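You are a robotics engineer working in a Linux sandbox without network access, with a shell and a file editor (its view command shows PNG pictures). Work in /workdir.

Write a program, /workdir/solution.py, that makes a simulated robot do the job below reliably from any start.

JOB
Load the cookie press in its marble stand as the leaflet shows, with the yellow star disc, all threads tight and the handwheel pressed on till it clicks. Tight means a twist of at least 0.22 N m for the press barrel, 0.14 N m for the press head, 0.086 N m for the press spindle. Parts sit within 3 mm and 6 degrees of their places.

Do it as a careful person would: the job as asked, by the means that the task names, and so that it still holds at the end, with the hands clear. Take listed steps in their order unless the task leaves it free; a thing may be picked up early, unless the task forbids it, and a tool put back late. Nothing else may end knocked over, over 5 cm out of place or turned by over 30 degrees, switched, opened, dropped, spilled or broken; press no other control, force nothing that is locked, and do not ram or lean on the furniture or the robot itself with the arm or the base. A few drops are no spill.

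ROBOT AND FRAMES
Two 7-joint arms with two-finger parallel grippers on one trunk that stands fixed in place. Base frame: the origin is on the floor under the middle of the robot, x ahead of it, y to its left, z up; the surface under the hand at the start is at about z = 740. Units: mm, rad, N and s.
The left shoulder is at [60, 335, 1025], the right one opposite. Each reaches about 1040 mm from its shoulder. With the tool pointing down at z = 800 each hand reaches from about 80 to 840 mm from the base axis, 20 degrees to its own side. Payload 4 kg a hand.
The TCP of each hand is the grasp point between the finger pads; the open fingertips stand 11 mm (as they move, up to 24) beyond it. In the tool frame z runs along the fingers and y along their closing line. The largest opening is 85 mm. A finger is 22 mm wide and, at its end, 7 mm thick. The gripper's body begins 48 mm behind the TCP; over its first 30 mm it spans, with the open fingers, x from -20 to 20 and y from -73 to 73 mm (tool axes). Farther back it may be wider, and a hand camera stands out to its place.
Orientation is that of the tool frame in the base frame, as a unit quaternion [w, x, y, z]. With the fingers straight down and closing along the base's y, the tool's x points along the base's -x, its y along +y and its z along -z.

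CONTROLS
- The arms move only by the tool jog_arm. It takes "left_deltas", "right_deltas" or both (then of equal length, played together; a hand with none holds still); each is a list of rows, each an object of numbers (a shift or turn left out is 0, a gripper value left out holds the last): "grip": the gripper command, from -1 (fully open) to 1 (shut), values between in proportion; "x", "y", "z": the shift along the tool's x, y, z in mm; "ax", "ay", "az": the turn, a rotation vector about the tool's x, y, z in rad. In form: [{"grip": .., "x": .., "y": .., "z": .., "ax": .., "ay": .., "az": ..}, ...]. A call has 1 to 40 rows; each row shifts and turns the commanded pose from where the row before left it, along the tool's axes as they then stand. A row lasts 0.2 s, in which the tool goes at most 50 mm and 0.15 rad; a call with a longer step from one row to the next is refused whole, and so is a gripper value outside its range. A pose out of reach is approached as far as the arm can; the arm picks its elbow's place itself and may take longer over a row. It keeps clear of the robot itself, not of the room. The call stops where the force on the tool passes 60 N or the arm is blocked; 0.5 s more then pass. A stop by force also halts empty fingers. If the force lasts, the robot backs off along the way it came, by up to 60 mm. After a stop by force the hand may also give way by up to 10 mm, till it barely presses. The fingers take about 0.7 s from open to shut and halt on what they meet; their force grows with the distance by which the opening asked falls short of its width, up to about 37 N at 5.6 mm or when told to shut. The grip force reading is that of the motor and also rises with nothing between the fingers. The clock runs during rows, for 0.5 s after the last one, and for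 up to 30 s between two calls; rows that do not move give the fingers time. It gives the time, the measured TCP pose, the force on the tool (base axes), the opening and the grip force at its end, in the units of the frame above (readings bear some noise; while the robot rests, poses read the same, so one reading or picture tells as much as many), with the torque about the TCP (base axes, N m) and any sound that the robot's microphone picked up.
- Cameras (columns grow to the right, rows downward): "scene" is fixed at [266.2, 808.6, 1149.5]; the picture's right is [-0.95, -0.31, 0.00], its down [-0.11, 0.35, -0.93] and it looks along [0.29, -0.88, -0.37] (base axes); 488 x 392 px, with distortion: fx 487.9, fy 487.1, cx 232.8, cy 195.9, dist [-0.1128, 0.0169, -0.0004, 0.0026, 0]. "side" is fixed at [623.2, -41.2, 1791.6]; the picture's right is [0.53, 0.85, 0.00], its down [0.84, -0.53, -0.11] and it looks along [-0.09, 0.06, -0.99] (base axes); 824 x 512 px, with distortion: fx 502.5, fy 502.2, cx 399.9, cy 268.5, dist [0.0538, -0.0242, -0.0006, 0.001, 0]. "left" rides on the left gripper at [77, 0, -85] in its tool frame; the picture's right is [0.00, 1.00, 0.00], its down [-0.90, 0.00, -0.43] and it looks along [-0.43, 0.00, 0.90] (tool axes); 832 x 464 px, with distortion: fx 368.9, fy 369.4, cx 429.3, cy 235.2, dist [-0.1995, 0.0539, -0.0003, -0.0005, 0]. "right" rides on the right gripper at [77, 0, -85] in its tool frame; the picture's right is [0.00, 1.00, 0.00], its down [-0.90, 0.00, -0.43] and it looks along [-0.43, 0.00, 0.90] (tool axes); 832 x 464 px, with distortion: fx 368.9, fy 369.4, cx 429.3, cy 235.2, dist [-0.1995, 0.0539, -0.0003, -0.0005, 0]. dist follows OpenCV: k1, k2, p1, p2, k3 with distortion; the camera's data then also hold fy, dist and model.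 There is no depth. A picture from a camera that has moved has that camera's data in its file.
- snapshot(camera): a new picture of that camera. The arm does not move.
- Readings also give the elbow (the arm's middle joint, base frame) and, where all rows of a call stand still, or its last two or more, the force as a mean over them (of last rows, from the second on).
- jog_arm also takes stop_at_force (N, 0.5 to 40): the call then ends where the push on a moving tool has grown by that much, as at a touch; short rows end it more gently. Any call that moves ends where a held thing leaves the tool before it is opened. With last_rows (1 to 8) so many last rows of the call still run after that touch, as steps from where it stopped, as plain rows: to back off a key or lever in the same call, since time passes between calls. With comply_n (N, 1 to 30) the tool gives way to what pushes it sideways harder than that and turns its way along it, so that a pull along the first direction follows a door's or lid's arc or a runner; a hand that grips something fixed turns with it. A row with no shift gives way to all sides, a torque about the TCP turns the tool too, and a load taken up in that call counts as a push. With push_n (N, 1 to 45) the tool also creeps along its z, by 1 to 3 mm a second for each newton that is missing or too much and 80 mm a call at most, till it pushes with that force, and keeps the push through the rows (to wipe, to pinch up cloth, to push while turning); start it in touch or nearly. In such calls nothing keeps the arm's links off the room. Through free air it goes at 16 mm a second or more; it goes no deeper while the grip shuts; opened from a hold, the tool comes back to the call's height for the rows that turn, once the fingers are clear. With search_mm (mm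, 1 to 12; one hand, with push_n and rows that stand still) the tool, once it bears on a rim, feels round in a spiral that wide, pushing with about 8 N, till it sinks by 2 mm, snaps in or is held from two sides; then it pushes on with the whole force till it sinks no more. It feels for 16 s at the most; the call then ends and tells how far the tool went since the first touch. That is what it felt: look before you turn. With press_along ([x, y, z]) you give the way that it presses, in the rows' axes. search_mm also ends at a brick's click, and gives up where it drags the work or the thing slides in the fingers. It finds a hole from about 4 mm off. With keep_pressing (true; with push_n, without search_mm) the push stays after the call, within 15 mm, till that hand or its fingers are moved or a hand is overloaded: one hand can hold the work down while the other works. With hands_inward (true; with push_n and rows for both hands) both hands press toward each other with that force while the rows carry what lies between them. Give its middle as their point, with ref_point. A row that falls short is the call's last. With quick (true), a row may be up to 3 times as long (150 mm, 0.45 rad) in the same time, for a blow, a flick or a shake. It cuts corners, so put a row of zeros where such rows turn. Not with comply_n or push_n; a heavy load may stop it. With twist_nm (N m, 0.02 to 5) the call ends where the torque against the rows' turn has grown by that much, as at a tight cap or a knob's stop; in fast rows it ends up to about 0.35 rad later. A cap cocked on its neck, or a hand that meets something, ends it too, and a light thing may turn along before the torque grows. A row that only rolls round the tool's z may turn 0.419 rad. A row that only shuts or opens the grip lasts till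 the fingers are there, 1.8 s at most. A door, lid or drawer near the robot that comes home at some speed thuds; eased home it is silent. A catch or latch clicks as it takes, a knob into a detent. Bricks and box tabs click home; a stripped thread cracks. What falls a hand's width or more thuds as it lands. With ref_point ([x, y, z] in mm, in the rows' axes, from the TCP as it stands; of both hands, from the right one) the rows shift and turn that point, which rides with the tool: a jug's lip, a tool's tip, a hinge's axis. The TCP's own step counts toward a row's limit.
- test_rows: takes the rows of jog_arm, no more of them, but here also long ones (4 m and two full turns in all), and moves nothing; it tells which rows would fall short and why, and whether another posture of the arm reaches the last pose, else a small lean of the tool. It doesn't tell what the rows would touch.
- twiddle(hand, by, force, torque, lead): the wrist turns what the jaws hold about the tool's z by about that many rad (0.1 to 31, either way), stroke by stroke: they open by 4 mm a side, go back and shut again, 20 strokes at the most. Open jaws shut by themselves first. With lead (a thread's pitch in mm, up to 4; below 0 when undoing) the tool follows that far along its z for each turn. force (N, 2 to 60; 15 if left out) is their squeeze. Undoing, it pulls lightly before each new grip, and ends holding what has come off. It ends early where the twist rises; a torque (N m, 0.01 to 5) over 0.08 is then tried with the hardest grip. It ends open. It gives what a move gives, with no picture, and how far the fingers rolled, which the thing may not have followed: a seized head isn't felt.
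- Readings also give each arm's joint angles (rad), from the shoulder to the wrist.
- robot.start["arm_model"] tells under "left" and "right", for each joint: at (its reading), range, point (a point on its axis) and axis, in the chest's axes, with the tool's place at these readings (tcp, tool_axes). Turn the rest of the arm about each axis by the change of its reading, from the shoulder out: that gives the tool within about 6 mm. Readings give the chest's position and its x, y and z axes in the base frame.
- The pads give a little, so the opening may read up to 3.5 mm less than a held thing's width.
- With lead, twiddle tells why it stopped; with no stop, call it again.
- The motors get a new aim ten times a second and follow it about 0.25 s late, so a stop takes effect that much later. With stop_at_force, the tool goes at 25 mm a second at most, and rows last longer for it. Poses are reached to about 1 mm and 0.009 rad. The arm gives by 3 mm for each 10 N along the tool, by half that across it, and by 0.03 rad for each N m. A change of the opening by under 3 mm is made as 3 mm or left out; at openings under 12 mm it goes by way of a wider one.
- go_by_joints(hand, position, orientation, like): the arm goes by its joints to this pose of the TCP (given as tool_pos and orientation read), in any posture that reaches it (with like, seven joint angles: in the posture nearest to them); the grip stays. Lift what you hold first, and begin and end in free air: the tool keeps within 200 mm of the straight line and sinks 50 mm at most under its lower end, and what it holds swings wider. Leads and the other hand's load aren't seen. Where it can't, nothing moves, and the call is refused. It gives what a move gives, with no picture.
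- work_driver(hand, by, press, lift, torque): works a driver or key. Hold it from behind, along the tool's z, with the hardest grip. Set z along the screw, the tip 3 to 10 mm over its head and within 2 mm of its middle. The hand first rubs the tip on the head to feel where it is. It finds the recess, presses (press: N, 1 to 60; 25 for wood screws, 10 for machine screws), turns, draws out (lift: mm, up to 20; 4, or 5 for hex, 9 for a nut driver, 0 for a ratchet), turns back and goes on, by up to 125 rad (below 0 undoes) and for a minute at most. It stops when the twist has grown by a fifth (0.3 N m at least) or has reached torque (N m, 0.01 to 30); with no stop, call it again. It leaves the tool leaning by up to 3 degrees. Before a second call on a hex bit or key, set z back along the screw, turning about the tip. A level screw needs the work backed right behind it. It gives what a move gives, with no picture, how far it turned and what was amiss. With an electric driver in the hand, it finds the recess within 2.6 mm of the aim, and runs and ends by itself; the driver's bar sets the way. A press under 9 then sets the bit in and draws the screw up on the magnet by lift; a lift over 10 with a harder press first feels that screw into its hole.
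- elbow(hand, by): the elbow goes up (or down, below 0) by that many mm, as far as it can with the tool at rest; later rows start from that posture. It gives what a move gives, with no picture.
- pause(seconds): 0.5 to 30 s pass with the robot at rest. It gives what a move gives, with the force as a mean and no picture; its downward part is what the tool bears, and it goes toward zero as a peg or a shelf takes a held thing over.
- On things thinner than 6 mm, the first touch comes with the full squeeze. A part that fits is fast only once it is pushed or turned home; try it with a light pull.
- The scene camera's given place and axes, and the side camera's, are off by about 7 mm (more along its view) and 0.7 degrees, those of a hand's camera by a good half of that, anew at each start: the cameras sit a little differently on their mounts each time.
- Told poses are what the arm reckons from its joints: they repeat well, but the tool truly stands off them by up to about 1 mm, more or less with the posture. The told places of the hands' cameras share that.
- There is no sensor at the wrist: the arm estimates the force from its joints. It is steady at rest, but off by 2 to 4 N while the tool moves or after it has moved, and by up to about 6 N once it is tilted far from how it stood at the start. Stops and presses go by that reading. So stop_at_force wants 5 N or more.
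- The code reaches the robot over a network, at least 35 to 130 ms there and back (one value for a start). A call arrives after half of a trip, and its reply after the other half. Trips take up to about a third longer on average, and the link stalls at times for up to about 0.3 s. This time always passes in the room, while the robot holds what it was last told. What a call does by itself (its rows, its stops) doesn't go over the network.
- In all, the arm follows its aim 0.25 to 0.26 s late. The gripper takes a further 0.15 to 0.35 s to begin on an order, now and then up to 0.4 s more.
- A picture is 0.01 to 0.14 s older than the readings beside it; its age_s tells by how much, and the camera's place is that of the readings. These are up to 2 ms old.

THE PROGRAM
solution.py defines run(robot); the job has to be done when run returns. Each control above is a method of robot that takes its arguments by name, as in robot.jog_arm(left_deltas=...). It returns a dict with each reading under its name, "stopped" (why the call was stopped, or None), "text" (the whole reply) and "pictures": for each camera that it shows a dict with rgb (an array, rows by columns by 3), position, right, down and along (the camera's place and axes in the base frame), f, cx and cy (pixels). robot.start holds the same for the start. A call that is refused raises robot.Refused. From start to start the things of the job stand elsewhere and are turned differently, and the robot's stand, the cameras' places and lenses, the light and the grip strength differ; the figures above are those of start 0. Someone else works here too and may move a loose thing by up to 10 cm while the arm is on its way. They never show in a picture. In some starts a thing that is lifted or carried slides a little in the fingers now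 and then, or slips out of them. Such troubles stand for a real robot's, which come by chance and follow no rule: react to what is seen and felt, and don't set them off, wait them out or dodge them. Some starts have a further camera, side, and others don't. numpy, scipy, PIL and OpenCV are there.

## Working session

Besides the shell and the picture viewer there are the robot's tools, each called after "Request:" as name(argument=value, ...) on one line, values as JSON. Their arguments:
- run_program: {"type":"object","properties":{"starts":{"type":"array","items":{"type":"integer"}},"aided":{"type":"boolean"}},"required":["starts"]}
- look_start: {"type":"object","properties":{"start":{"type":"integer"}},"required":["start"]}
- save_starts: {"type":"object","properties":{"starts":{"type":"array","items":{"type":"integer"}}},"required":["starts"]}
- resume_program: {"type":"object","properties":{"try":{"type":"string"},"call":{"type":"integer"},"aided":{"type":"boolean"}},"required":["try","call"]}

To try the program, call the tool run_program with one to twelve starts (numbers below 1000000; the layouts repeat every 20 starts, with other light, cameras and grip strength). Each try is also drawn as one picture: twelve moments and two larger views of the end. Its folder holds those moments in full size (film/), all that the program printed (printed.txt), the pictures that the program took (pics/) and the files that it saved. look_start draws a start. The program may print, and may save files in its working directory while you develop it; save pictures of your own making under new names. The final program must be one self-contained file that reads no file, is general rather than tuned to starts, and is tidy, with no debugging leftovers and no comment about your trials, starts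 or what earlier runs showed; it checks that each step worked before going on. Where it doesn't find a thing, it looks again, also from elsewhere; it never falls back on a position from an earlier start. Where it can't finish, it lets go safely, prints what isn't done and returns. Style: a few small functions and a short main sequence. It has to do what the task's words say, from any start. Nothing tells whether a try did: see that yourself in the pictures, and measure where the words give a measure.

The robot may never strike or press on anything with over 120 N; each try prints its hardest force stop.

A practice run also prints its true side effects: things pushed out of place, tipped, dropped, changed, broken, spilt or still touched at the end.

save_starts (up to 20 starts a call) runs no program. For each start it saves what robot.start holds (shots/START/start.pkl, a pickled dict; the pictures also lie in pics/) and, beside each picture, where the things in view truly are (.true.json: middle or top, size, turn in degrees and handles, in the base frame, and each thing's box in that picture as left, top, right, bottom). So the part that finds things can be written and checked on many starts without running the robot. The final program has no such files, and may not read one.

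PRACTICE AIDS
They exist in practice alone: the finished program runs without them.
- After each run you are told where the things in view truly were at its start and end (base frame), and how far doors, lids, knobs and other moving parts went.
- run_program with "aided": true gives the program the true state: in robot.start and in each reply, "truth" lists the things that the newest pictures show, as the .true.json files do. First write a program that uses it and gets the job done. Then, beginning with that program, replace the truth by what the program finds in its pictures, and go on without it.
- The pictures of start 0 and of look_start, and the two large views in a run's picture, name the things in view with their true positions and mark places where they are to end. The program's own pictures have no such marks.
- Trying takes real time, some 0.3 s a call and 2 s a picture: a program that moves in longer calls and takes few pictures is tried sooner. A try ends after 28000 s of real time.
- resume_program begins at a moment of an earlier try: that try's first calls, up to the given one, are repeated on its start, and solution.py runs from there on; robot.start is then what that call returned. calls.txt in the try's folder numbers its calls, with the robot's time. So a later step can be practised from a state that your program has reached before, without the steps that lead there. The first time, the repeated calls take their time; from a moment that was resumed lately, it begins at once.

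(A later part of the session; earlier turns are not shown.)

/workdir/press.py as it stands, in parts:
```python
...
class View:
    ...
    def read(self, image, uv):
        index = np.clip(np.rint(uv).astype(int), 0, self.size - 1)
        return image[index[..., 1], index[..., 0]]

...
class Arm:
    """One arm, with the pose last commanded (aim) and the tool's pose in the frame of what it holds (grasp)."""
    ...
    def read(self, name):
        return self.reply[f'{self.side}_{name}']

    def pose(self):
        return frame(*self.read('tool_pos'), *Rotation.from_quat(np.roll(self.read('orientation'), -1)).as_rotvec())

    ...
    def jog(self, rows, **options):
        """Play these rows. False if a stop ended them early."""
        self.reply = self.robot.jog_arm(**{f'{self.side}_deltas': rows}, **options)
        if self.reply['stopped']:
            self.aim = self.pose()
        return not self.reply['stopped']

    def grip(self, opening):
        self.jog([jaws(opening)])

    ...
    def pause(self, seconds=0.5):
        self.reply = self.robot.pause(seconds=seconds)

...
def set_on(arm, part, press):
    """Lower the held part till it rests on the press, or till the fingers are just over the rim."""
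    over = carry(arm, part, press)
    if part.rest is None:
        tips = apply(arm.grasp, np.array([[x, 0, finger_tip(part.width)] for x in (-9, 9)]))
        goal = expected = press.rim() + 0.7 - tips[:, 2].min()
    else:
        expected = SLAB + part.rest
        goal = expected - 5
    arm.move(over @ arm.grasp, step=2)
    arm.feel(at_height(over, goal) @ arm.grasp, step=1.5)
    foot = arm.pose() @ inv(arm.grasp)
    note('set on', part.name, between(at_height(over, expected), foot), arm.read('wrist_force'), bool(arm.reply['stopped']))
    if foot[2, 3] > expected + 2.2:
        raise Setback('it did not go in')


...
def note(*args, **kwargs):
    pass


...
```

```bash
cd /workdir; cat dev.py; cat solution.py; cat lg.py; cat t_prof2.py; ls runs runs/016*
```

```text
"""Practice wrapper: logs calls and notes, saves views."""
import numpy as np, pickle, traceback, time, cv2
import press, dv, builtins
OUT=[None]
def print(*a,**k):
    if OUT[0] is None: OUT[0]=open('notes.txt','a')
    builtins.print(*a,file=OUT[0],flush=True)
TRUE={'barrel':'press barrel','piston':'press piston','head':'press head','spindle':'press spindle','handwheel':'press handwheel'}
class Proxy:
    def __init__(s,r): s.r=r; s.start=r.start; s.Refused=r.Refused; s.t=0; s.n=0; s.truth={}; s.views=[]
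    def __getattr__(s,k):
        def f(**a):
            r=getattr(s.r,k)(**a); s.n+=1; s.t=r.get('time',s.t)
            if k=='snapshot': s.truth={t['name']:t for t in r.get('truth') or []}
            ex=[l for l in r['text'].split('\n') if not l.startswith(('time','left_','right_','chest','left j','right j','picture','Picture')) and l.strip()]
            if ex and k!='snapshot': print(f'      [{s.n}] {k}:',' | '.join(ex)[:130])
            return r
        return f
def fmt(a):
    if isinstance(a,np.ndarray) and a.shape==(4,4): return '(%.1f %.1f %.1f yaw %.1f)'%(*a[:3,3],np.degrees(press.yaw(a)))
    if isinstance(a,np.ndarray) and a.shape==(6,): return '[%.2f %.2f %.2f | %.2f %.2f %.2f]'%(*a[:3],*np.degrees(a[3:]))
    if isinstance(a,(float,np.floating)): return '%.2f'%a
    return str(a)
def run(robot,main=None):
    P=Proxy(robot); log=[]
    def note(*a,view=None,body=None,pose=None,screens=(),truth=None):
        print(f'{P.t:6.1f} [{P.n}]',*map(fmt,a))
        if view is not None:
            log.append(dict(tag=' '.join(map(str,a[:2])),n=P.n,picture={k:v for k,v in view.lens.items()},tool=view.tool,camera=view.camera,opening=view.opening,held=view.held and (tuple(view.held[0]),view.held[1]),body=[tuple(b) for b in body or []],pose=pose,screens=[tuple(b) for b in screens],truth=P.truth,score=a[-1]))
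            if truth:
                t=P.truth.get(TRUE.get(truth,truth)); st=P.truth.get('marble stand')
                if t: print('         TRUE',t['centre'][:2],t['foot_top_z'],'yaw',t['yaw'],'tilt',t['tilt'],'stand',st and (st['centre'][:2],st['yaw']),'est',None if pose is None else pose[:3,3].round(1))
    press.note=note
    def loud(*a): print('!!!',f'{P.t:6.1f} [{P.n}]',*a); builtins.print(f'{P.t:6.1f} [{P.n}]',str(a[0])[:110])
    press.print=loud
    try: (main or press.run)(P)
    except Exception: print(traceback.format_exc()); builtins.print(traceback.format_exc()[-300:])
    finally: pickle.dump(log,open('log.pkl','wb'))
import sys; sys.path.insert(0,'/workdir')
import dev
def run(robot): dev.run(robot)
import pickle,glob,numpy as np,cv2,sys
import press as P, dv
from numpy.linalg import inv
def logs(run): return pickle.load(open(glob.glob(f'/workdir/runs/{run}*/log.pkl')[0],'rb'))
def view(l):
    v=P.View(l['picture'],l['tool'][:3,3],l['opening'],inv(l['tool'])@l['camera'])
    if l.get('held'): v.held=(P.Solid(*l['held'][0]),l['held'][1])
    return v
def body(l): return [P.Solid(*b) for b in l['body']]
def screens(l): return [P.Solid(*b) for b in l['screens']]
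def pic(l,pose2=None,size=480,pad=25):
    v=view(l); b=body(l)
    if not b: return cv2.resize(v.lens['rgb'][:,:,::-1],None,fx=size/832,fy=size/832)
    e=P.outline(v,b,l['pose'],screens(l),0.0)
    if e is None: e=np.array([[0,0,0,1,0,0.],[20,20,20,1,0,0],[-20,-20,0,1,0,0]])
    uv=v.pixels(P.apply(l['pose'],e[:,:3])); uv2=None
    if pose2 is not None:
        e2=P.outline(v,b,pose2,screens(l),0.0); uv2=v.pixels(P.apply(pose2,e2[:,:3]))
    sc=l['score']
    return dv.draw(v,uv[::2],None if uv2 is None else uv2[::2],sc=size,pad=pad,txt=f"{l['n']} {l['tag']} {sc if isinstance(sc,str) else round(float(sc),2)}")
if __name__=='__main__':
    L=logs(sys.argv[1]); ns=sys.argv[2:]
    ims=[pic(l) for l in L if not ns or any(str(l['n'])==n or (not n.isdigit() and n in l['tag']) for n in ns)]
    dv.tile(ims,'lg',cols=min(4,len(ims)),size=400 if len(ims)>6 else 480)
"""Fit profile vertices on logged views whose height is known."""
import sys,numpy as np,lg,dv,press as P
from scipy.optimize import least_squares
def fit(S,items,fixz=(),show=None,free=2):
    obs=[]
    for l in items:
        v=lg.view(l); p=l['pose'].copy()
        if 'z' in l: p[2,3]=l['z']
        p,sc=P.match(v,[S],p,(2,2,.01,0,0,.02*bool(S.hexagon)),screens=lg.screens(l))
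        e=P.outline(v,[S],p,lg.screens(l))
        if e is not None and sc>.3: obs.append([v,p,e,l])
    verts=np.array(list(S.outer)+list(S.bore),float); no=len(S.outer); nv=len(verts)
    def assign(E):
        idx=[];rd=[]
        for e in E:
            rr=np.hypot(e[0],e[1]); fl=max(abs(e[1]),.5*abs(e[1])+.866*abs(e[0]))
            R=np.array([fl if (S.hexagon==('outer' if i<no else 'bore')) else rr for i in range(nv)])
            d=abs(R-verts[:,0])+(abs(e[2]-verts[:,1]) if abs(e[5])<.5 else 1e-4*abs(e[2]-verts[:,1]))
            i=int(np.argmin(d)); idx.append(i if d[i]<.08 else -1); rd.append([e[0]/max(verts[i,0],1),e[1]/max(verts[i,0],1),0])
        return np.array(idx),np.array(rd)
    A=[assign(o[2]) for o in obs]; x=np.zeros(2*nv+2*len(obs))
    def edges(x,k):
        E=obs[k][2].copy(); idx,rd=A[k]; d=np.vstack([x[:2*nv].reshape(-1,2),[0,0]])[idx]
        E[:,:3]+=rd*d[:,:1]; E[:,2]+=d[:,1]; E[:,:2]+=x[2*nv+2*k:][:2]; return E
    pri=np.r_[np.c_[np.full(nv,.3),[100 if z in fixz else .3 for z in verts[:,1]]].ravel(),np.full(2*len(obs),.05)]
    for reach in(3,2.5,2,1.5,1.5,1.5):
        F=[]
        for k,o in enumerate(obs):
            E=edges(x,k); uv,n=o[0].normals(E,o[1]); off,cl=o[0].offsets(E,o[1],reach); F.append((uv+n*off[:,None],n,np.sqrt(cl)))
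        res=lambda x:np.concatenate([((o[0].pixels(P.apply(o[1],edges(x,k)[:,:3]))-F[k][0])*F[k][1]).sum(1)*F[k][2] for k,o in enumerate(obs)]+[x*pri])
        x=least_squares(res,x,loss='soft_l1',f_scale=.3).x
    V=(verts+x[:2*nv].reshape(-1,2)).round(2).tolist(); print(len(obs),'views',V[:no],V[no:])
    if show: dv.tile([dv.draw(o[0],o[0].pixels(P.apply(o[1],edges(x,k)[::2,:3])),sc=400,txt=o[3]['tag']) for k,o in enumerate(obs)][:show],'prof',cols=4,size=400)
def along(S,items,span=(4,4,4,0,0,0)):
    for l in items:
        v=lg.view(l); p=l['pose'].copy(); p[2,3]=l.get('z',p[2,3])
        q,sc=P.match(v,[S],p,span,screens=lg.screens(l)); print('  ',l['tag'],'dz %.2f'%(q[2,3]-p[2,3]),'score %.2f'%sc)
if __name__=='__main__':
    items=[dict(l,z=744) for r in('011_start4','011_start7','015_start3','015_start11') for l in lg.logs(r) if l['tag'].split()[0] in('hover','around','closed') and 'dough' in l['tag'] and l['score']>.4 and not(r=='011_start7' and 'closed' in l['tag'])]
    S=P.Solid([(15.8,0),(17.8,2),(17.8,24),(15.8,26)])
    fit(S,items,fixz=(0,26),show=12); fit(S,[l for l in items if 'hover' not in l['tag']],fixz=(0,26)); along(S,items)
runs:
002_start2
003_start2
004_start2
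005_start2
006_start2
007_start2
008_start2
009_start2
010_start7
011_start4
011_start7
012_start7
013_start7
014_start3
014_start7
015_start11
015_start3
015_start7
016_start4
016_start7

runs/016_start4:
calls.txt
film
film.png
log.pkl
notes.txt
pics
printed.txt
solution.py

runs/016_start7:
calls.txt
film
film.png
log.pkl
notes.txt
pics
printed.txt
solution.py
```

```bash
cd /workdir; cat runs/016_start7/notes.txt | cut -c1-230
```

```text
   3.5 [4] calibrate right [-3.84 -1.48 1.47 | -0.52 0.39 -0.15] 0.92
   7.0 [8] calibrate left [-4.49 1.98 5.39 | -0.06 -0.77 0.04] 0.87
  10.1 [11] find stand (743.5 -2.9 759.9 yaw -16.8) 0.78
  15.9 [15] scan nose ring 0 (584.6 212.3 742.3 yaw -6.4) 0.81
  23.8 [20] hover nose ring [-0.59 -0.20 -0.00 | 0.00 0.00 -0.02] free z -0.43 True 0.73
  27.9 [24] around nose ring [0.20 0.17 -0.00 | 0.00 0.00 -0.05] free z -0.00 True 0.75
  30.0 [25] gripped nose ring 52.60 58.10 [0.91 0.55 0.01 | 0.10 0.37 0.02]
  37.0 [31] held nose ring [0.20 -0.03 -0.15 | -0.04 0.04 0.06] 0.76
         TRUE [742.0, -2.0] [803.0, 827.0] yaw -107.0 tilt 0 stand ([742.0, -2.0], -167.0) est [742.9  -2.1 802.7]
  37.0 [31] measure press marble stand [-0.83 -0.19 -0.38 | 0.01 -0.04 -0.05] 0.75
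  39.7 [34] held nose ring [-0.20 0.01 0.10 | -0.01 0.22 0.15] 0.76
         TRUE [742.0, -2.0] [776.0, 801.0] yaw -107.0 tilt 0 stand ([742.0, -2.0], -167.0) est [742.   -2.3 776.2]
  39.7 [34] landing [-0.63 0.24 -0.87 | -0.25 0.22 0.14]
  39.7 [34] measure press marble stand [-0.19 0.09 -0.38 | 0.03 -0.07 -0.12] 0.84
      [36] jog_arm: stopped in row 12 (left hand): the force on the tool changed by as much as was asked; the commanded pose now lies on the row's lin
  44.2 [36] set on nose ring [-0.78 -0.01 0.04 | -0.05 0.34 -0.28] [-1.0, -1.6, 1.9] True
  48.6 [41] inspect nose ring [-0.66 0.30 -0.22 | 0.07 0.10 -0.43] 0.74
         TRUE [742.0, -2.0] [762.0, 786.0] yaw -107.0 tilt 0 stand ([742.0, -2.0], -167.0) est [742.1  -2.3 761.8]
  55.7 [45] scan star disc 0 (570.0 -290.4 754.9 yaw 0.0) 0.94
  64.5 [50] hover star disc [-0.28 0.13 0.00 | -0.00 0.00 -0.00] free z 0.27 True 0.91
  68.0 [54] around star disc [-0.33 -0.12 -0.00 | -0.00 0.00 0.00] free z 0.00 True 0.89
  70.5 [56] gripped star disc 42.90 16.20 [-0.78 -0.35 0.12 | 0.09 0.15 0.12]
  79.2 [62] held star disc [-0.00 -0.05 -0.14 | -0.07 0.26 0.00] 0.76
         TRUE [743.0, -4.0] [818.0, 822.0] yaw -65.0 tilt 0 stand ([742.0, -2.0], -167.0) est [743.5  -4.1 818.3]
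  79.2 [62] measure press nose ring [-0.46 0.10 -0.13 | -0.01 0.03 -0.30] 0.59
  82.0 [65] held star disc [-0.00 0.00 0.03 | -0.03 -0.21 -0.00] 0.80
         TRUE [743.0, -3.0] [791.0, 795.0] yaw -65.0 tilt 0 stand ([742.0, -2.0], -167.0) est [743.   -3.3 791.2]
  82.0 [65] landing [0.47 -0.93 0.17 | 0.05 0.07 -0.08]
  82.0 [65] measure press nose ring [-0.06 0.01 0.10 | 0.01 0.04 -0.05] 0.65
  84.2 [67] set on star disc [-0.48 0.23 -0.20 | 0.02 -0.14 -0.08] [-1.1, 0.4, -0.3] False
  88.0 [72] inspect star disc [-0.30 0.01 -0.66 | -0.33 0.01 0.00] 0.58
         TRUE [741.0, -3.0] [770.0, 774.0] yaw -62.0 tilt 0 stand ([742.0, -2.0], -167.0) est [742.   -2.5 769.3]
  94.5 [76] scan barrel 0 (597.4 275.0 743.9 yaw -0.0) 0.51
 100.0 [81] hover barrel [16.91 -1.88 0.00 | -0.00 0.00 -0.00] free z 6.58 False 0.14
 102.7 [84] scan barrel 1 (733.6 196.1 743.4 yaw 0.0) 0.71
 107.2 [89] hover barrel [0.08 -0.27 -0.00 | 0.00 -0.00 0.00] free z -0.49 True 0.69
 111.8 [93] around barrel [0.12 -0.04 0.00 | 0.00 -0.00 0.00] free z -0.00 True 0.69
 113.9 [94] gripped barrel 44.10 57.60 [-0.13 0.09 -0.70 | 0.13 -0.09 -0.27]
 120.5 [100] held barrel [0.02 -0.02 -0.06 | -0.01 0.28 0.00] 0.77
         TRUE [743.0, -2.0] [819.0, 934.0] yaw -88.0 tilt 0 stand ([742.0, -2.0], -167.0) est [743.8  -1.8 819.2]
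 120.5 [100] measure press nose ring [-0.13 0.20 0.13 | 0.02 0.01 -0.12] 0.75
 123.2 [103] held barrel [0.02 -0.03 0.04 | -0.02 -0.03 0.00] 0.79
         TRUE [743.0, -2.0] [792.0, 907.0] yaw -88.0 tilt 0 stand ([742.0, -2.0], -167.0) est [743.5  -2.1 792.2]
 123.2 [103] landing [1.01 -0.09 1.15 | -0.21 0.21 0.13]
 123.2 [103] measure press nose ring [-0.32 -0.01 0.27 | 0.03 -0.01 0.01] 0.80
      [105] jog_arm: stopped in row 9 (left hand): the force on the tool changed by as much as was asked; the commanded pose now lies on the row's line
 127.4 [105] set on barrel [0.40 -0.17 0.11 | -0.13 0.06 0.15] [-0.3, -1.1, 2.3] True
 129.9 [107] stroke 55.00 -0.89
 137.1 [112] turned 838.00 44.50 17.10 [-0.2, -2.7, 2.1] -0.01 2.48 None
 143.4 [116] turned 783.00 44.50 16.60 [-0.4, -3.7, -0.3] -0.06 2.48 None
 150.6 [120] turned 728.00 43.70 15.60 [0.0, -2.8, 0.3] 0.07 2.49 None
 156.8 [124] turned 673.00 44.50 15.40 [-0.1, -2.7, -1.0] -0.05 2.50 None
 163.2 [128] turned 618.00 44.10 17.30 [-0.1, -3.8, 0.1] -0.04 2.50 None
 169.5 [132] turned 563.00 44.50 16.90 [-0.4, -3.7, 1.2] 0.02 2.51 None
 176.0 [136] turned 508.00 44.10 16.50 [-0.9, -4.0, 0.3] -0.05 2.51 None
 182.5 [140] turned 453.00 44.10 15.60 [-0.6, -2.8, 1.1] 0.01 2.51 None
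 188.9 [144] turned 398.00 44.50 17.50 [-1.3, -3.4, 0.6] -0.18 2.51 None
 196.0 [148] turned 343.00 43.70 17.40 [-1.1, -5.7, 2.2] 0.02 2.53 None
 203.3 [152] turned 288.00 44.50 15.90 [-2.8, -3.6, -0.4] -0.01 2.53 None
 209.7 [156] turned 233.00 44.10 16.90 [-0.6, -4.4, 0.0] 0.04 2.54 None
 216.6 [160] turned 178.00 44.50 19.20 [-1.0, -5.5, 0.8] 0.20 2.52 None
 223.7 [164] turned 123.00 44.50 17.90 [-1.1, -6.6, 0.7] 0.28 2.54 None
 230.9 [168] turned 68.00 44.10 16.60 [-0.7, -4.1, 0.4] 0.02 2.54 None
 236.7 [172] turned 13.00 44.10 16.50 [-1.0, -3.4, 0.4] 0.12 2.55 None
      [176] jog_arm: stopped in row 3 (left hand): the torque grew by the amount asked; the commanded pose is now the measured one
 242.0 [176] proof barrel True -0.61 -0.04 -0.06 57.80 [-0.8, -1.7, 0.6]
 247.0 [181] inspect barrel [0.88 0.03 -0.83 | 0.14 -0.16 0.00] 0.74
         TRUE [742.0, -2.0] [774.0, 889.0] yaw -97.0 tilt 0 stand ([742.0, -2.0], -167.0) est [743.   -2.6 773.2]
 253.2 [185] scan cocoa dough 0 (694.4 -282.1 743.6 yaw 0.0) 0.83
 260.5 [190] hover cocoa dough [0.04 0.01 -0.00 | 0.00 -0.00 0.00] free z -0.27 True 0.78
 264.4 [194] around cocoa dough [0.04 0.02 -0.00 | 0.00 0.00 0.00] free z -0.00 True 0.76
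 267.3 [196] pinch 32.20 32.40 1.40
 267.3 [196] gripped cocoa dough 32.40 1.40 [0.34 0.40 0.08 | -0.17 0.16 -0.29]
 274.6 [202] held cocoa dough [-0.25 0.00 0.01 | 0.01 0.75 0.00] 0.41
         TRUE [740.0, -3.0] [921.0, 947.0] yaw -64.0 tilt 0 stand ([742.0, -2.0], -167.0) est [740.5  -2.5 921.1]
 274.6 [202] measure press barrel [0.32 0.51 -0.50 | 0.04 0.03 0.00] 0.75
 277.3 [205] held cocoa dough [0.01 -0.00 -0.01 | -0.01 -0.03 -0.00] 0.40
         TRUE [741.0, -2.0] [894.0, 920.0] yaw -64.0 tilt 1 stand ([742.0, -2.0], -167.0) est [741.8  -1.7 894. ]
 277.3 [205] landing [-0.85 0.38 -0.03 | 0.05 0.16 0.08]
 277.3 [205] measure press barrel [0.05 -0.22 -0.27 | 0.05 -0.02 0.00] 0.75
 280.9 [207] set on cocoa dough [-0.35 -0.15 -0.63 | 0.04 0.13 0.08] [0.1, 0.5, -0.9] False
      [208] jog_arm: heard: thud
 285.0 [212] inspect cocoa dough True 0.00
         TRUE [742.0, -2.0] [774.0, 800.0] yaw -64.0 tilt 0 stand ([742.0, -2.0], -167.0) est None
 290.0 [216] scan vanilla dough 0 (540.2 -388.8 745.2 yaw -0.0) 0.40
 297.9 [221] hover vanilla dough [-8.53 -8.95 -4.00 | 0.00 -0.00 -0.00] free z -3.40 True 0.25
 302.3 [225] scan vanilla dough 1 (699.6 -362.3 742.6 yaw 0.0) 0.76
 309.7 [230] hover vanilla dough [-0.03 0.49 -0.00 | 0.00 0.00 -0.00] free z -0.03 True 0.82
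 313.6 [234] around vanilla dough [-0.07 -0.27 -0.00 | 0.00 0.00 -0.00] free z -0.00 True 0.76
 316.5 [236] pinch 32.20 32.80 2.00
 316.5 [236] gripped vanilla dough 32.80 2.00 [-0.72 0.29 -0.05 | -0.15 0.30 -0.18]
 324.1 [242] held vanilla dough [1.00 -0.02 6.00 | -0.05 -2.87 0.00] 0.08
         TRUE [701.0, -359.0] [744.0, 770.0] yaw -99.0 tilt 0 stand ([742.0, -2.0], -167.0) est [742.6  -2.2 927. ]
!!!  324.1 [242] vanilla dough: it is not in the fingers
 329.9 [247] scan vanilla dough 0 (701.6 -360.3 742.1 yaw 0.0) 0.67
 337.6 [252] hover vanilla dough [-0.31 0.76 0.00 | 0.00 -0.00 -0.00] free z 0.07 True 0.82
 341.5 [256] around vanilla dough [-0.20 -0.03 -0.00 | 0.00 0.00 0.00] free z -0.00 True 0.75
 344.8 [258] pinch 32.20 32.80 1.50
 344.8 [258] gripped vanilla dough 32.80 1.50 [-0.21 -0.04 -0.91 | -0.13 0.30 -0.23]
 352.4 [264] held vanilla dough [-0.25 -0.00 -0.06 | -0.01 0.69 0.00] 0.40
         TRUE [741.0, -3.0] [922.0, 948.0] yaw -71.0 tilt 0 stand ([742.0, -2.0], -167.0) est [740.7  -2.3 922. ]
 352.4 [264] measure press barrel [-0.02 -0.14 -0.66 | 0.01 0.02 0.00] 0.79
 355.1 [267] held vanilla dough [0.01 -0.00 -0.01 | -0.01 -0.03 0.00] 0.47
         TRUE [741.0, -2.0] [895.0, 921.0] yaw -71.0 tilt 1 stand ([742.0, -2.0], -167.0) est [741.1  -2.2 894.7]
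 355.1 [267] landing [-1.47 0.11 0.73 | 0.16 -0.16 0.16]
 355.1 [267] measure press barrel [0.09 -0.28 -0.34 | 0.03 -0.06 0.00] 0.79
 358.8 [269] set on vanilla dough [-0.61 -0.21 1.11 | 0.15 -0.20 0.16] [-1.2, 0.5, -1.8] False
 363.0 [274] inspect vanilla dough False 0.00
         TRUE [742.0, -4.0] [800.0, 826.0] yaw -64.0 tilt 0 stand ([742.0, -2.0], -167.0) est None
 367.9 [278] scan cherry dough 0 (688.2 -202.8 745.4 yaw -0.0) 0.76
 377.1 [283] hover cherry dough [0.80 0.69 -0.00 | 0.00 0.00 0.00] free z -0.02 True 0.80
 381.7 [287] around cherry dough [0.18 0.05 0.00 | 0.00 0.00 -0.00] free z 0.00 False 0.76
!!!  381.7 [287] cherry dough: it is no longer between the fingers
 387.7 [293] scan cherry dough 0 (688.3 -202.7 745.6 yaw -0.0) 0.79
 394.9 [298] hover cherry dough [0.55 0.44 -0.00 | 0.00 0.00 0.00] free z -0.01 True 0.80
 399.0 [302] around cherry dough [0.27 0.10 -0.00 | -0.00 0.00 0.00] free z -0.00 False 0.77
!!!  399.0 [302] cherry dough: it is no longer between the fingers
 405.7 [308] scan cherry dough 0 (688.5 -202.7 745.1 yaw -0.0) 0.76
 413.9 [313] hover cherry dough [0.59 0.41 0.00 | 0.00 0.00 -0.00] free z 0.32 True 0.81
 417.7 [317] around cherry dough [-0.05 -0.05 -0.00 | -0.00 0.00 0.00] free z -0.00 False 0.76
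!!!  417.7 [317] cherry dough: it is no longer between the fingers
 423.8 [323] scan cherry dough 0 (688.5 -202.8 745.3 yaw -0.0) 0.76
 431.1 [328] hover cherry dough [0.11 0.55 0.00 | -0.00 0.00 -0.00] free z 0.22 True 0.75
 435.0 [332] around cherry dough [0.60 0.12 0.00 | -0.00 0.00 -0.00] free z 0.00 True 0.68
 438.1 [334] pinch 32.20 33.10 1.80
 438.1 [334] gripped cherry dough 33.10 1.80 [0.38 -0.37 -0.66 | -0.13 0.11 -0.31]
 445.2 [340] held cherry dough [-0.26 -0.00 -0.01 | -0.01 0.75 0.00] 0.45
         TRUE [740.0, -3.0] [921.0, 947.0] yaw -27.0 tilt 0 stand ([742.0, -2.0], -167.0) est [741.   -2.4 920.9]
 445.2 [340] measure press barrel [0.26 -0.17 -0.44 | 0.00 -0.01 0.00] 0.78
 447.9 [343] held cherry dough [0.05 0.01 -0.02 | 0.02 -0.13 0.00] 0.49
         TRUE [741.0, -3.0] [894.0, 921.0] yaw -27.0 tilt 1 stand ([742.0, -2.0], -167.0) est [741.9  -2.5 894. ]
 447.9 [343] landing [-1.03 -0.08 0.05 | 0.19 0.20 0.11]
 447.9 [343] measure press barrel [-0.20 0.04 -0.23 | 0.03 -0.03 0.00] 0.73
 451.6 [345] set on cherry dough [-0.55 0.02 -0.22 | 0.22 0.07 0.11] [1.7, -0.6, -1.8] False
 455.8 [350] inspect cherry dough False 0.00
         TRUE [742.0, -4.0] [826.0, 852.0] yaw -23.0 tilt 0 stand ([742.0, -2.0], -167.0) est None
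 462.1 [354] scan piston 0 (659.6 204.0 742.7 yaw 0.0) 0.77
 470.3 [359] hover piston [-0.48 0.17 -0.00 | 0.00 -0.00 -0.00] free z -0.24 True 0.77
 474.2 [363] around piston [0.23 -0.05 0.00 | 0.00 -0.00 -0.00] free z -0.00 False 0.68
!!!  474.2 [363] piston: it is no longer between the fingers
 480.0 [369] scan piston 0 (660.0 203.9 742.1 yaw 0.0) 0.77
 487.7 [374] hover piston [-0.75 0.06 -0.00 | 0.00 -0.00 -0.00] free z -0.10 True 0.80
 491.6 [378] around piston [0.14 -0.05 0.00 | 0.00 -0.00 -0.00] free z 0.00 False 0.64
!!!  491.6 [378] piston: it is no longer between the fingers
 497.4 [384] scan piston 0 (659.8 204.0 742.4 yaw 0.0) 0.77
 505.0 [389] hover piston [-0.43 0.21 -0.00 | 0.00 -0.00 -0.00] free z -0.17 True 0.80
 508.9 [393] around piston [-0.13 -0.23 0.00 | 0.00 -0.00 -0.00] free z -0.00 False 0.62
!!!  508.9 [393] piston: it is no longer between the fingers
 514.6 [399] scan piston 0 (659.7 204.2 742.4 yaw 0.0) 0.77
 522.5 [404] hover piston [-0.29 0.82 -0.00 | 0.00 -0.00 -0.00] free z -0.16 True 0.74
 526.4 [408] around piston [0.14 0.03 0.00 | 0.00 -0.00 -0.00] free z 0.00 False 0.55
!!!  526.4 [408] piston: it is no longer between the fingers
 532.5 [414] scan piston 0 (659.5 204.2 742.7 yaw 0.0) 0.76
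 541.5 [419] hover piston [-0.38 -0.08 -0.00 | 0.00 -0.00 -0.00] free z -0.24 True 0.80
 545.4 [423] around piston [0.12 0.10 0.00 | 0.00 -0.00 -0.00] free z -0.00 False 0.63
!!!  545.4 [423] piston: it is no longer between the fingers
 551.2 [429] scan piston 0 (659.4 204.0 742.6 yaw 0.0) 0.77
 559.9 [434] hover piston [1.04 0.80 -0.00 | -0.00 -0.00 0.00] free z -0.62 True 0.75
 563.7 [438] around piston [0.26 0.14 0.00 | -0.00 -0.00 -0.00] free z -0.00 True 0.73
 565.3 [439] gripped piston 16.00 58.80 [-0.62 -0.40 0.47 | -0.20 -0.30 -0.38]
 573.3 [445] held piston [1.65 0.37 -0.76 | 0.11 -1.16 0.00] 0.63
         TRUE [743.0, -1.0] [919.0, 956.0] yaw 160.0 tilt 0 stand ([742.0, -2.0], -167.0) est [746.1  -1.3 918.5]
 573.3 [445] measure press barrel [0.08 -0.41 -0.50 | 0.09 0.03 0.00] 0.76
 575.9 [448] held piston [-0.50 -0.10 -0.93 | -0.01 5.09 0.00] 0.63
         TRUE [741.0, -2.0] [893.0, 931.0] yaw 160.0 tilt 2 stand ([742.0, -2.0], -167.0) est [743.  -2. 892.]
 575.9 [448] landing [0.67 0.83 -1.01 | 0.01 0.34 0.43]
 575.9 [448] measure press barrel [0.10 0.10 -0.23 | 0.06 -0.02 0.00] 0.77
 581.2 [450] set on piston [0.01 0.48 0.06 | 0.23 0.08 0.48] [-0.8, -1.3, 2.2] False
 585.3 [455] inspect piston [-1.77 0.15 1.59 | 0.04 0.41 0.00] 0.74
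         TRUE [742.0, -2.0] [852.0, 888.0] yaw 155.0 tilt 0 stand ([742.0, -2.0], -167.0) est [741.1  -2.1 853.6]
 590.5 [459] scan head 0 (647.4 281.1 744.2 yaw -0.0) 0.71
 598.3 [464] hover head [0.12 -0.18 -0.00 | 0.00 0.00 0.00] free z -0.17 True 0.76
 602.8 [468] around head [-0.07 -0.08 -0.00 | 0.00 0.00 0.00] free z -0.00 True 0.76
 604.8 [469] gripped head 52.60 57.80 [-0.14 0.72 -0.20 | -0.30 -0.03 -0.20]
 612.0 [475] held head [-0.51 0.16 -0.80 | 0.09 3.00 -0.00] 0.72
         TRUE [744.0, -2.0] [917.0, 946.0] yaw -93.0 tilt 3 stand ([742.0, -2.0], -167.0) est [743.5  -2.2 918.7]
 612.0 [475] measure press barrel [-0.06 0.40 -0.49 | 0.06 0.04 0.00] 0.78
 614.9 [478] held head [0.02 0.01 -0.01 | 0.07 0.02 -0.00] 0.74
         TRUE [744.0, -2.0] [893.0, 919.0] yaw -93.0 tilt 0 stand ([742.0, -2.0], -167.0) est [744.2  -1.7 892.6]
 614.9 [478] landing [1.40 0.38 -1.41 | 0.07 -0.00 0.31]
 614.9 [478] measure press barrel [0.06 0.19 -0.01 | 0.11 0.07 0.00] 0.69
 618.2 [480] set on head [-0.09 -0.09 -0.12 | 0.03 0.02 0.28] [-1.0, -0.5, 5.8] False
 621.2 [482] stroke 55.00 -0.89
 628.0 [487] turned 838.00 53.40 16.80 [-0.2, -4.0, 1.1] 0.05 2.53 None
 634.5 [491] turned 783.00 53.80 17.20 [0.5, -3.3, 0.8] -0.01 2.53 None
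 640.8 [495] turned 728.00 54.20 18.60 [-0.1, -3.7, 0.7] 0.03 2.54 None
 647.0 [499] turned 673.00 53.80 16.10 [-0.4, -3.6, -0.4] -0.01 2.55 None
 653.3 [503] turned 618.00 52.60 16.40 [-1.9, -2.9, 1.0] 0.11 2.56 None
 659.8 [507] turned 563.00 53.00 16.90 [0.4, -3.4, 0.4] 0.03 2.56 None
 666.1 [511] turned 508.00 53.80 15.70 [0.4, -1.3, -0.3] -0.13 2.56 None
 672.8 [515] turned 453.00 54.20 18.90 [0.8, -2.3, -0.2] 0.02 2.55 None
 679.3 [519] turned 398.00 54.20 17.30 [1.0, -0.4, 0.3] 0.03 2.56 None
 686.2 [523] turned 343.00 53.40 17.00 [-0.2, -1.3, 0.1] -0.16 2.56 None
 692.5 [527] turned 288.00 52.30 17.10 [-0.2, -1.6, 0.3] -0.06 2.57 None
 699.7 [531] turned 233.00 53.00 16.70 [0.0, -0.9, 0.6] -0.05 2.57 None
 706.5 [535] turned 178.00 52.60 16.80 [-1.3, -1.6, -0.6] 0.18 2.56 None
 712.8 [539] turned 123.00 52.30 16.10 [-0.8, -0.2, -0.2] 0.11 2.57 None
 719.7 [543] turned 68.00 52.30 15.90 [0.5, 0.2, 0.1] -0.02 2.58 None
 725.4 [547] turned 13.00 52.30 17.20 [-1.8, -0.4, 3.2] 0.23 2.58 None
      [551] jog_arm: stopped in row 4 (left hand): the torque grew by the amount asked; the commanded pose is now the measured one
 731.1 [551] proof head True -2.20 -0.01 -0.04 57.70 [-0.7, -0.5, 1.5]
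 736.0 [556] inspect head [-0.03 -0.12 -0.50 | 0.13 0.09 -0.00] 0.75
         TRUE [742.0, -2.0] [879.0, 905.0] yaw -97.0 tilt 0 stand ([742.0, -2.0], -167.0) est [742.7  -2.4 878.5]
 740.3 [560] scan spindle 0 (748.8 330.2 743.3 yaw 0.0) 0.49
 746.8 [565] hover spindle [-0.38 -0.04 -0.00 | 0.00 -0.00 0.00] free z -0.25 True 0.64
 751.3 [569] around spindle [0.38 0.19 0.00 | 0.00 0.00 0.00] free z 0.00 True 0.62
 752.9 [570] gripped spindle 23.00 58.70 [-0.04 0.73 -0.04 | 0.08 0.16 0.13]
 761.1 [576] held spindle [0.36 -0.06 -2.62 | -0.04 0.25 0.00] 0.60
         TRUE [743.0, -1.0] [935.0, 1029.0] yaw -95.0 tilt 0 stand ([742.0, -2.0], -167.0) est [744.2  -0.6 934.5]
 761.1 [576] measure press head [0.00 0.39 -0.16 | -0.01 0.04 0.00] 0.77
 763.9 [579] held spindle [-0.29 -0.07 0.01 | -0.05 0.19 0.00] 0.59
         TRUE [743.0, -1.0] [910.0, 1004.0] yaw -95.0 tilt 0 stand ([742.0, -2.0], -167.0) est [743.9  -1.2 910. ]
 763.9 [579] landing [1.33 0.39 0.03 | -0.07 0.03 -0.09]
 763.9 [579] measure press head [0.04 -0.10 -0.22 | -0.01 0.06 0.00] 0.74
 767.2 [581] set on spindle [-0.62 0.33 -0.04 | -0.16 0.11 0.02] [0.0, -0.7, 6.4] False
 770.2 [583] stroke 45.00 -0.89
 776.9 [588] turned 1198.00 24.20 16.40 [-0.5, -2.0, 0.3] -0.23 2.71 None
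 783.0 [592] turned 1153.00 23.00 15.90 [-0.7, -2.6, 0.2] 0.07 2.72 None
 789.7 [596] turned 1108.00 24.20 17.20 [-0.3, -1.0, 0.0] -0.07 2.71 None
 795.8 [600] turned 1063.00 23.00 17.40 [-1.0, -1.1, 1.1] -0.14 2.71 None
 801.7 [604] turned 1018.00 24.20 16.50 [-0.8, -2.6, 1.6] 0.07 2.72 None
 807.6 [608] turned 973.00 23.00 15.20 [-0.4, -0.4, 0.6] 0.00 2.72 None
 813.6 [612] turned 928.00 24.20 17.00 [0.7, -1.7, 0.7] -0.21 2.73 None
 821.2 [616] turned 883.00 23.00 16.80 [0.3, -2.7, -0.5] -0.12 2.71 None
 827.4 [620] turned 838.00 24.20 17.20 [1.1, -2.0, -0.7] -0.06 2.73 None
 833.5 [624] turned 793.00 23.00 16.30 [-0.3, -1.5, 0.8] 0.04 2.72 None
 839.5 [628] turned 748.00 24.20 16.90 [0.7, -1.8, -0.1] -0.07 2.73 None
 845.8 [632] turned 703.00 23.00 17.50 [0.1, -0.3, 1.8] -0.06 2.73 None
 852.0 [636] turned 658.00 24.20 17.20 [0.7, -0.9, 0.9] -0.03 2.74 None
 859.4 [640] turned 613.00 23.00 17.20 [-0.4, -0.1, 0.4] -0.07 2.74 None
 866.8 [644] turned 568.00 24.20 15.80 [1.6, -1.0, 0.3] -0.18 2.74 None
 874.4 [648] turned 523.00 23.00 17.00 [0.3, 0.2, 1.7] 0.02 2.74 None
 880.3 [652] turned 478.00 24.20 16.80 [0.2, -0.6, -0.1] -0.03 2.75 None
 886.2 [656] turned 433.00 23.00 17.60 [2.1, -0.7, 0.2] -0.09 2.74 None
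 892.1 [660] turned 388.00 24.20 16.90 [-0.1, -0.2, 0.5] -0.15 2.75 None
 898.1 [664] turned 343.00 23.00 17.20 [-0.1, -2.3, 1.2] 0.18 2.75 None
 904.2 [668] turned 298.00 24.20 17.60 [0.7, -1.1, 0.9] -0.02 2.75 None
 910.3 [672] turned 253.00 23.00 17.50 [0.3, -1.7, 1.4] -0.10 2.75 None
 916.0 [676] turned 208.00 24.20 16.60 [0.4, -1.4, 0.2] 0.01 2.75 None
 922.1 [680] turned 163.00 23.00 16.60 [0.0, -1.3, -0.1] -0.12 2.75 None
 928.5 [684] turned 118.00 22.60 15.40 [-0.2, -1.1, 0.1] 0.00 2.76 None
 935.0 [688] turned 73.00 19.10 0.50 [-0.5, -0.9, 0.0] -0.07 2.76 None
      [692] jog_arm: stopped in row 4 (left hand): the held thing left the tool; the commanded pose is now the measured one
 941.4 [692] turned 28.00 19.10 0.20 [-0.9, -0.8, 1.9] -0.29 2.76 stopped in row 4 (left hand): the held thing left the tool; the commanded pose is now the measured one
      [696] jog_arm: stopped in row 3 (left hand): the torque grew by the amount asked; the commanded pose is now the measured one
 947.4 [696] proof spindle True -0.83 -0.14 0.09 58.70 [-1.5, -1.2, -0.2]
 952.6 [701] inspect spindle [0.33 -0.33 -0.52 | 0.14 0.13 -0.00] 0.61
         TRUE [742.0, -2.0] [888.0, 982.0] yaw -147.0 tilt 0 stand ([742.0, -2.0], -167.0) est [743.1  -2.4 887.5]
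 957.6 [705] scan handwheel 0 (594.9 356.7 745.3 yaw -0.0) 0.87
 966.0 [710] hover handwheel [-0.48 0.32 -0.00 | 0.00 0.00 0.00] free z -0.07 True 0.90
 970.1 [714] around handwheel [-0.39 -0.36 -0.00 | -0.00 0.00 0.00] free z -0.00 True 0.73
 972.3 [715] gripped handwheel 45.20 58.70 [-0.42 0.23 -0.32 | -0.00 -0.13 0.07]
 980.9 [721] held handwheel [0.72 0.06 -0.50 | 0.07 0.14 -0.00] 0.57
         TRUE [744.0, -2.0] [1014.0, 1043.0] yaw -124.0 tilt 0 stand ([742.0, -2.0], -167.0) est [ 744.3   -1.9 1013.2]
 980.9 [721] measure press spindle [-0.09 -0.42 -0.19 | 0.09 0.01 0.00] 0.60
 983.5 [724] held handwheel [-0.06 0.04 -0.03 | 0.10 0.09 -0.00] 0.56
         TRUE [743.0, -2.0] [988.0, 1017.0] yaw -124.0 tilt 0 stand ([742.0, -2.0], -167.0) est [743.1  -2.4 987.1]
 983.5 [724] landing [0.38 -0.04 0.09 | -0.15 0.23 0.30]
 983.5 [724] measure press spindle [0.01 -0.32 -0.13 | 0.09 0.02 0.00] 0.62
 987.7 [726] set on handwheel [-0.46 -0.02 -0.61 | -0.02 0.08 0.30] [-0.5, -0.6, 6.0] False
 988.6 [727] press [ 734.3   -0.3 1003. ] [-0.3, -0.2, 7.1] []
 989.6 [728] press [ 734.8   -0.3 1003.1] [-1.5, -0.2, 8.7] []
 990.6 [729] press [ 735.1   -0.4 1003.1] [-2.2, -0.7, 9.6] []
 991.6 [730] press [ 735.5   -0.7 1003.2] [-2.5, -0.2, 12.6] []
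 992.6 [731] press [ 736.5   -0.5 1003. ] [-3.0, -0.5, 14.9] []
 993.5 [732] press [ 736.6   -0.7 1003. ] [-3.1, -0.3, 16.3] []
 994.5 [733] press [ 737.1   -0.9 1003. ] [-3.4, 0.1, 17.9] []
 995.7 [734] press [ 737.8   -1.3 1003.2] [-3.4, 0.5, 19.6] []
 996.7 [735] press [ 738.3   -1.3 1003.2] [-5.0, 0.3, 21.3] []
 997.7 [736] press [ 738.7   -1.3 1002.8] [-5.2, -0.2, 23.0] []
 998.6 [737] press [ 739.5   -1.3 1002.9] [-5.7, 0.2, 24.5] []
 999.8 [738] press [ 739.5   -1.2 1002.9] [-5.3, 0.2, 26.3] []
1000.8 [739] press [ 740.4   -1.7 1002.7] [-4.9, 0.2, 28.5] []
1001.8 [740] press [ 741.5   -2.1 1002.9] [-5.6, 0.0, 30.4] []
1002.8 [741] press [ 741.3   -2.3 1002.8] [-6.0, -0.1, 32.1] []
1003.8 [742] press [ 742.3   -2.1 1002.7] [-5.9, 0.1, 33.7] []
      [743] jog_arm: heard: snap | stops so far: 1 | stopped in row 2 (left hand): the arm was blocked; the commanded pose is now the measured one
Traceback (most recent call last):
  File "/workdir/dev.py", line 36, in run
    try: (main or press.run)(P)
         ~~~~~~~~~~~~~~~~~~~^^^
  File "/workdir/press.py", line 756, in run
    fit(arm, part, press, helper)
    ~~~^^^^^^^^^^^^^^^^^^^^^^^^^^
  File "/workdir/press.py", line 737, in fit
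    press_home(arm, part, press)
    ~~~~~~~~~~^^^^^^^^^^^^^^^^^^
  File "/workdir/press.py", line 679, in press_home
    arm.move(frame(*2 * way / norm(way)) @ arm.aim, step=1)
    ~~~~~~~~^^^^^^^^^^^^^^^^^^^^^^^^^^^^^^^^^^^^^^^^^^^^^^^
  File "/workdir/press.py", line 385, in move
    raise Setback(self.reply['stopped'])
press.Setback: stopped in row 2 (left hand): the arm was blocked; the commanded pose is now the measured one
```

View /workdir/runs/016_start7/film.png

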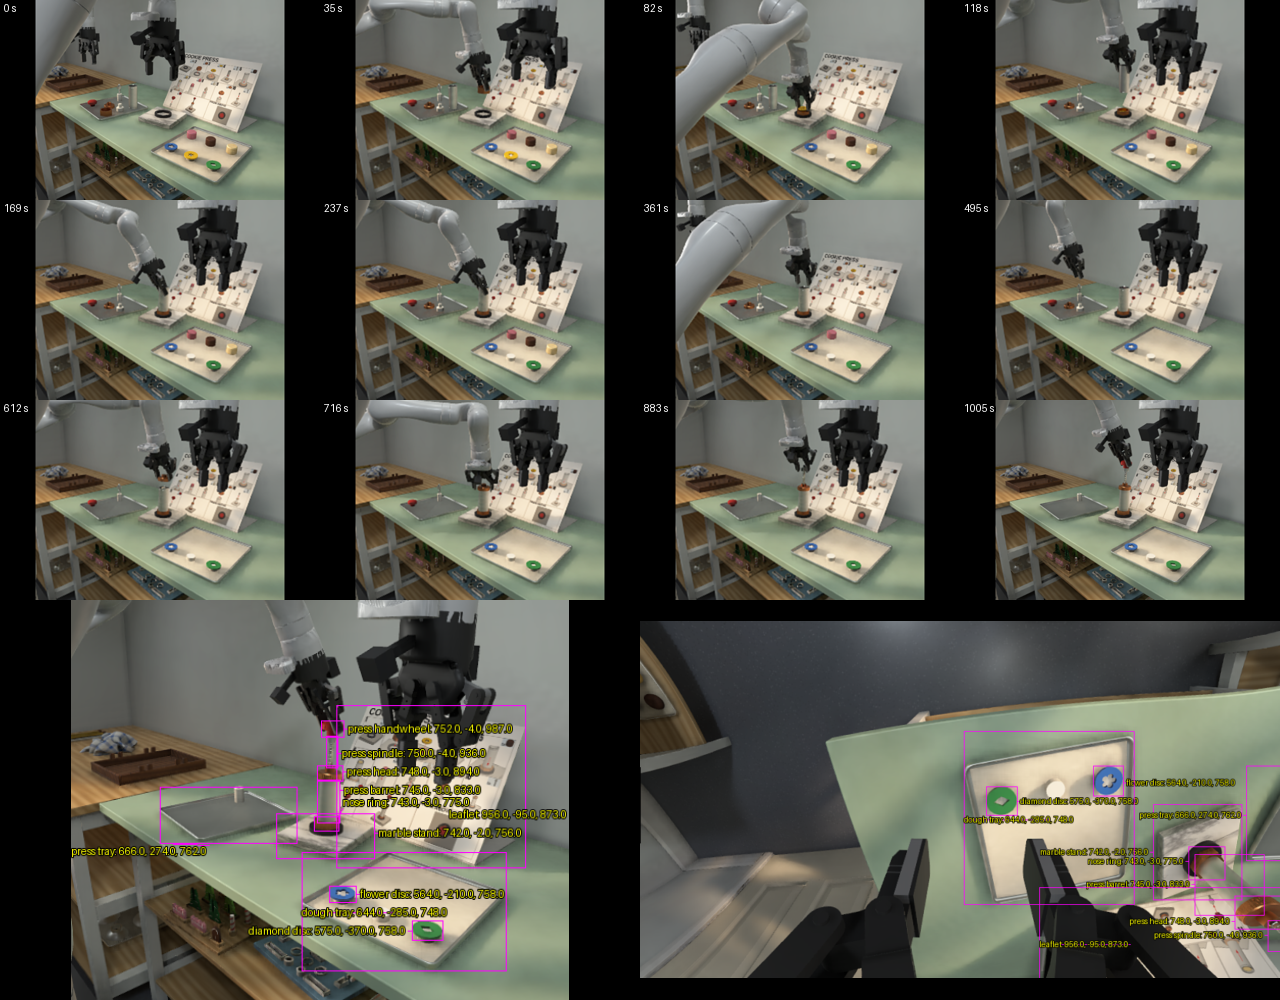

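```bash
cd /workdir; cat exp.py | head -50; cat > exp.py <<'EOF'
import numpy as np, press as P, dev
from press import *
def truth(r,names):
    t={x['name']:x for x in r.get('truth') or []}
    return [(n,t[n]['centre'],t[n]['tilt']) for n in names if n in t]
def main(robot):
    arm=Arm(robot,'left'); note=P.note
    note('start',arm.pose(),arm.read('wrist_force'))
    down=(arm.pose()[:3,:3].T@[0,0,-1]).round(4).tolist()
    for f in (15,25,35,45):
        arm.jog([{}]*8,push_n=f,press_along=down)
        note('push',f,arm.pose(),arm.read('wrist_force'),arm.read('moment'),arm.reply['text'][-300:].replace('\n',' | '))
        r=robot.snapshot(camera='left'); note(truth(r,['press handwheel','press spindle','press head']))
        if 'snap' in arm.reply['text']: break
    arm.pause(1); note('pause',arm.pose(),arm.read('wrist_force'))
    arm.jog([{'z':0.01}]*2); note('still',arm.pose(),arm.read('wrist_force'))
    arm.jog([{}]*8,push_n=1,press_along=down); note('ease',arm.pose(),arm.read('wrist_force'))
    arm.grip(55); note('open',arm.pose(),arm.read('wrist_force'))
    r=robot.snapshot(camera='left'); note(truth(r,['press handwheel','press spindle','press head']))
EOF
cat > solution.py <<'EOF'
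import sys; sys.path.insert(0,'/workdir')
import dev, exp
def run(robot): dev.run(robot, exp.main)
EOF
```

```text
from lib1 import *
T={'nose ring':[515,189],'star disc':[540,-284],'cocoa dough':[665,-284],'vanilla dough':[665,-364],'cherry dough':[665,-204],'press piston':[585,215],'press barrel':[655,242],'press head':[540,278],'press spindle':[607,368],'press handwheel':[459,322]}
S=np.array([608.4,-20.4]); d=lambda y:down(np.radians(y))
def pick(A,name,tipz,w,yaw,w1=0,zup=900,slow=False):
    A.grip(w+14); A.move(np.r_[T[name],zup],d(yaw)); A.move(np.r_[T[name],tipz+tip(w)+50]); A.pause(); A.snap('pre_'+name)
    A.move(np.r_[T[name],tipz+tip(w)],step=10,stop_at_force=8); A.rep('down')
    if slow: A.grip(w+3); A.rep('g')
    A.grip(w1); A.rep('grip'); A.snap('grip_'+name); A.up(20,step=10); A.rep('lift'); A.move(np.r_[T[name],zup]); A.pause(); A.snap('held_'+name); A.truth(name)
```

Request:
resume_program(try="016_start7", call=726, aided=true)

```text
start 7: the program ran to its end; ended at 1001 s after 11 calls; force stops 0; side effects: none; picture: runs/017_start7/film.png
truly, at the start (base frame, mm): marble stand middle [742.0, -2.0, 756.0], turned -167.0 degrees; nose ring middle [584.0, 212.0, 756.0], turned -96.0 degrees; star disc middle [569.0, -290.0, 758.0], turned -86.0 degrees; cocoa dough middle [694.0, -282.0, 757.0], turned -86.0 degrees; vanilla dough middle [699.0, -362.0, 757.0], turned -86.0 degrees; cherry dough middle [689.0, -202.0, 757.0], turned -86.0 degrees; press piston middle [658.0, 204.0, 762.0], turned -96.0 degrees; press barrel middle [733.0, 196.0, 801.0], turned -96.0 degrees; press head middle [647.0, 281.0, 757.0], turned -96.0 degrees; press spindle middle [748.0, 330.0, 791.0], turned -96.0 degrees; press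 handwheel middle [595.0, 357.0, 758.0], turned -96.0 degrees; flower disc middle [564.0, -210.0, 758.0], turned -86.0 degrees; press tray middle [666.0, 274.0, 762.0], turned -96.0 degrees; diamond disc middle [575.0, -370.0, 758.0], turned -86.0 degrees; dough tray middle [644.0, -285.0, 748.0], turned -86.0 degrees
truly, at the end (base frame, mm): marble stand middle [742.0, -2.0, 756.0], turned -167.0 degrees; nose ring middle [742.0, -2.0, 774.0], turned -108.0 degrees; star disc middle [742.0, -3.0, 772.0], turned -64.0 degrees; cocoa dough middle [741.0, -2.0, 787.0], turned -65.0 degrees; vanilla dough middle [741.0, -3.0, 813.0], turned -65.0 degrees; cherry dough middle [741.0, -3.0, 839.0], turned -25.0 degrees; press piston middle [742.0, -2.0, 870.0], turned 149.0 degrees; press barrel middle [742.0, -2.0, 831.0], turned -100.0 degrees; press head middle [742.0, -2.0, 892.0], turned -96.0 degrees; press spindle middle [742.0, -2.0, 935.0], turned -146.0 degrees; press handwheel middle [742.0, -2.0, 986.0], turned -123.0 degrees; leaflet middle [956.0, -95.0, 873.0], turned -91.0 degrees; diamond disc middle [575.0, -370.0, 758.0], turned -86.0 degrees; flower disc middle [564.0, -210.0, 758.0], turned -86.0 degrees; dough tray middle [644.0, -285.0, 748.0], turned -86.0 degrees; press tray middle [666.0, 274.0, 762.0], turned -96.0 degrees
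```

```bash
cd /workdir; cat runs/017_start7/notes.txt | cut -c1-520
```

```text
   0.0 [0] start (734.1 -0.2 1003.0 yaw -14.1) [-0.5, -0.6, 6.0]
 989.8 [1] push 15 (734.2 -0.3 1002.8 yaw -14.0) [-2.0, 0.9, 14.1] [0.21, 0.29, -0.22] ht_finger_force: 0.0 | right_joint angles: [-0.703, 0.361, -0.742, 1.538, 0.241, 1.337, 2.943] | right_elbow: [166.0, -429.1, 1419.9] | left joints allow a turn about the tool's z of: [0.349, -6.109] | chest position: [-0.3, 0.1, 1024.8] | chest axes: [[1.0, 0.0, 0.0004], [0.0, 1.0, 0.0], [-0.0004, 0.0, 1.0]]
 989.8 [2] [('press handwheel', [743.0, -2.0, 986.0], 0), ('press spindle', [742.0, -2.0, 935.0], 0), ('press head', [742.0, -2.0, 892.0], 0)]
 992.1 [3] push 25 (735.8 -0.8 1002.6 yaw -13.9) [-3.8, 0.2, 24.9] [0.34, 0.05, 0.01] t_finger_force: 0.1 | right_joint angles: [-0.703, 0.361, -0.742, 1.538, 0.241, 1.337, 2.943] | right_elbow: [166.0, -429.1, 1419.9] | left joints allow a turn about the tool's z of: [0.524, -6.109] | chest position: [-0.8, -0.0, 1024.7] | chest axes: [[1.0, 0.0, 0.0007], [0.0, 1.0, 0.0], [-0.0007, 0.0, 1.0]]
 992.1 [4] [('press handwheel', [745.0, -3.0, 986.0], 0), ('press spindle', [744.0, -2.0, 935.0], 1), ('press head', [743.0, -2.0, 892.0], 1)]
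      [5] jog_arm: heard: snap
 994.4 [5] push 35 (736.3 -1.3 1001.5 yaw -14.0) [-4.8, 1.1, 34.7] [0.07, -0.07, -0.09] .1 | right_joint angles: [-0.703, 0.361, -0.742, 1.538, 0.241, 1.337, 2.943] | right_elbow: [166.0, -429.1, 1419.9] | left joints allow a turn about the tool's z of: [0.524, -6.109] | chest position: [-1.1, -0.0, 1024.7] | chest axes: [[1.0, 0.0, 0.001], [0.0, 1.0, -0.0001], [-0.001, 0.0001, 1.0]] | heard: snap
 994.4 [6] [('press handwheel', [745.0, -3.0, 986.0], 1), ('press spindle', [744.0, -3.0, 935.0], 1), ('press head', [744.0, -3.0, 893.0], 1)]
 996.1 [7] pause (736.5 -1.3 1001.5 yaw -14.0) [-4.6, 1.1, 34.8]
 997.1 [8] still (736.6 -1.3 1001.5 yaw -14.0) [-4.6, 1.1, 34.7]
 999.3 [9] ease (735.4 -1.5 1001.6 yaw -14.2) [0.3, -0.7, 2.0]
1000.4 [10] open (734.5 -0.1 999.6 yaw -14.2) [0.1, -1.9, -0.2]
1000.4 [11] [('press handwheel', [742.0, -2.0, 986.0], 0), ('press spindle', [742.0, -2.0, 935.0], 0), ('press head', [742.0, -2.0, 892.0], 0)]
```

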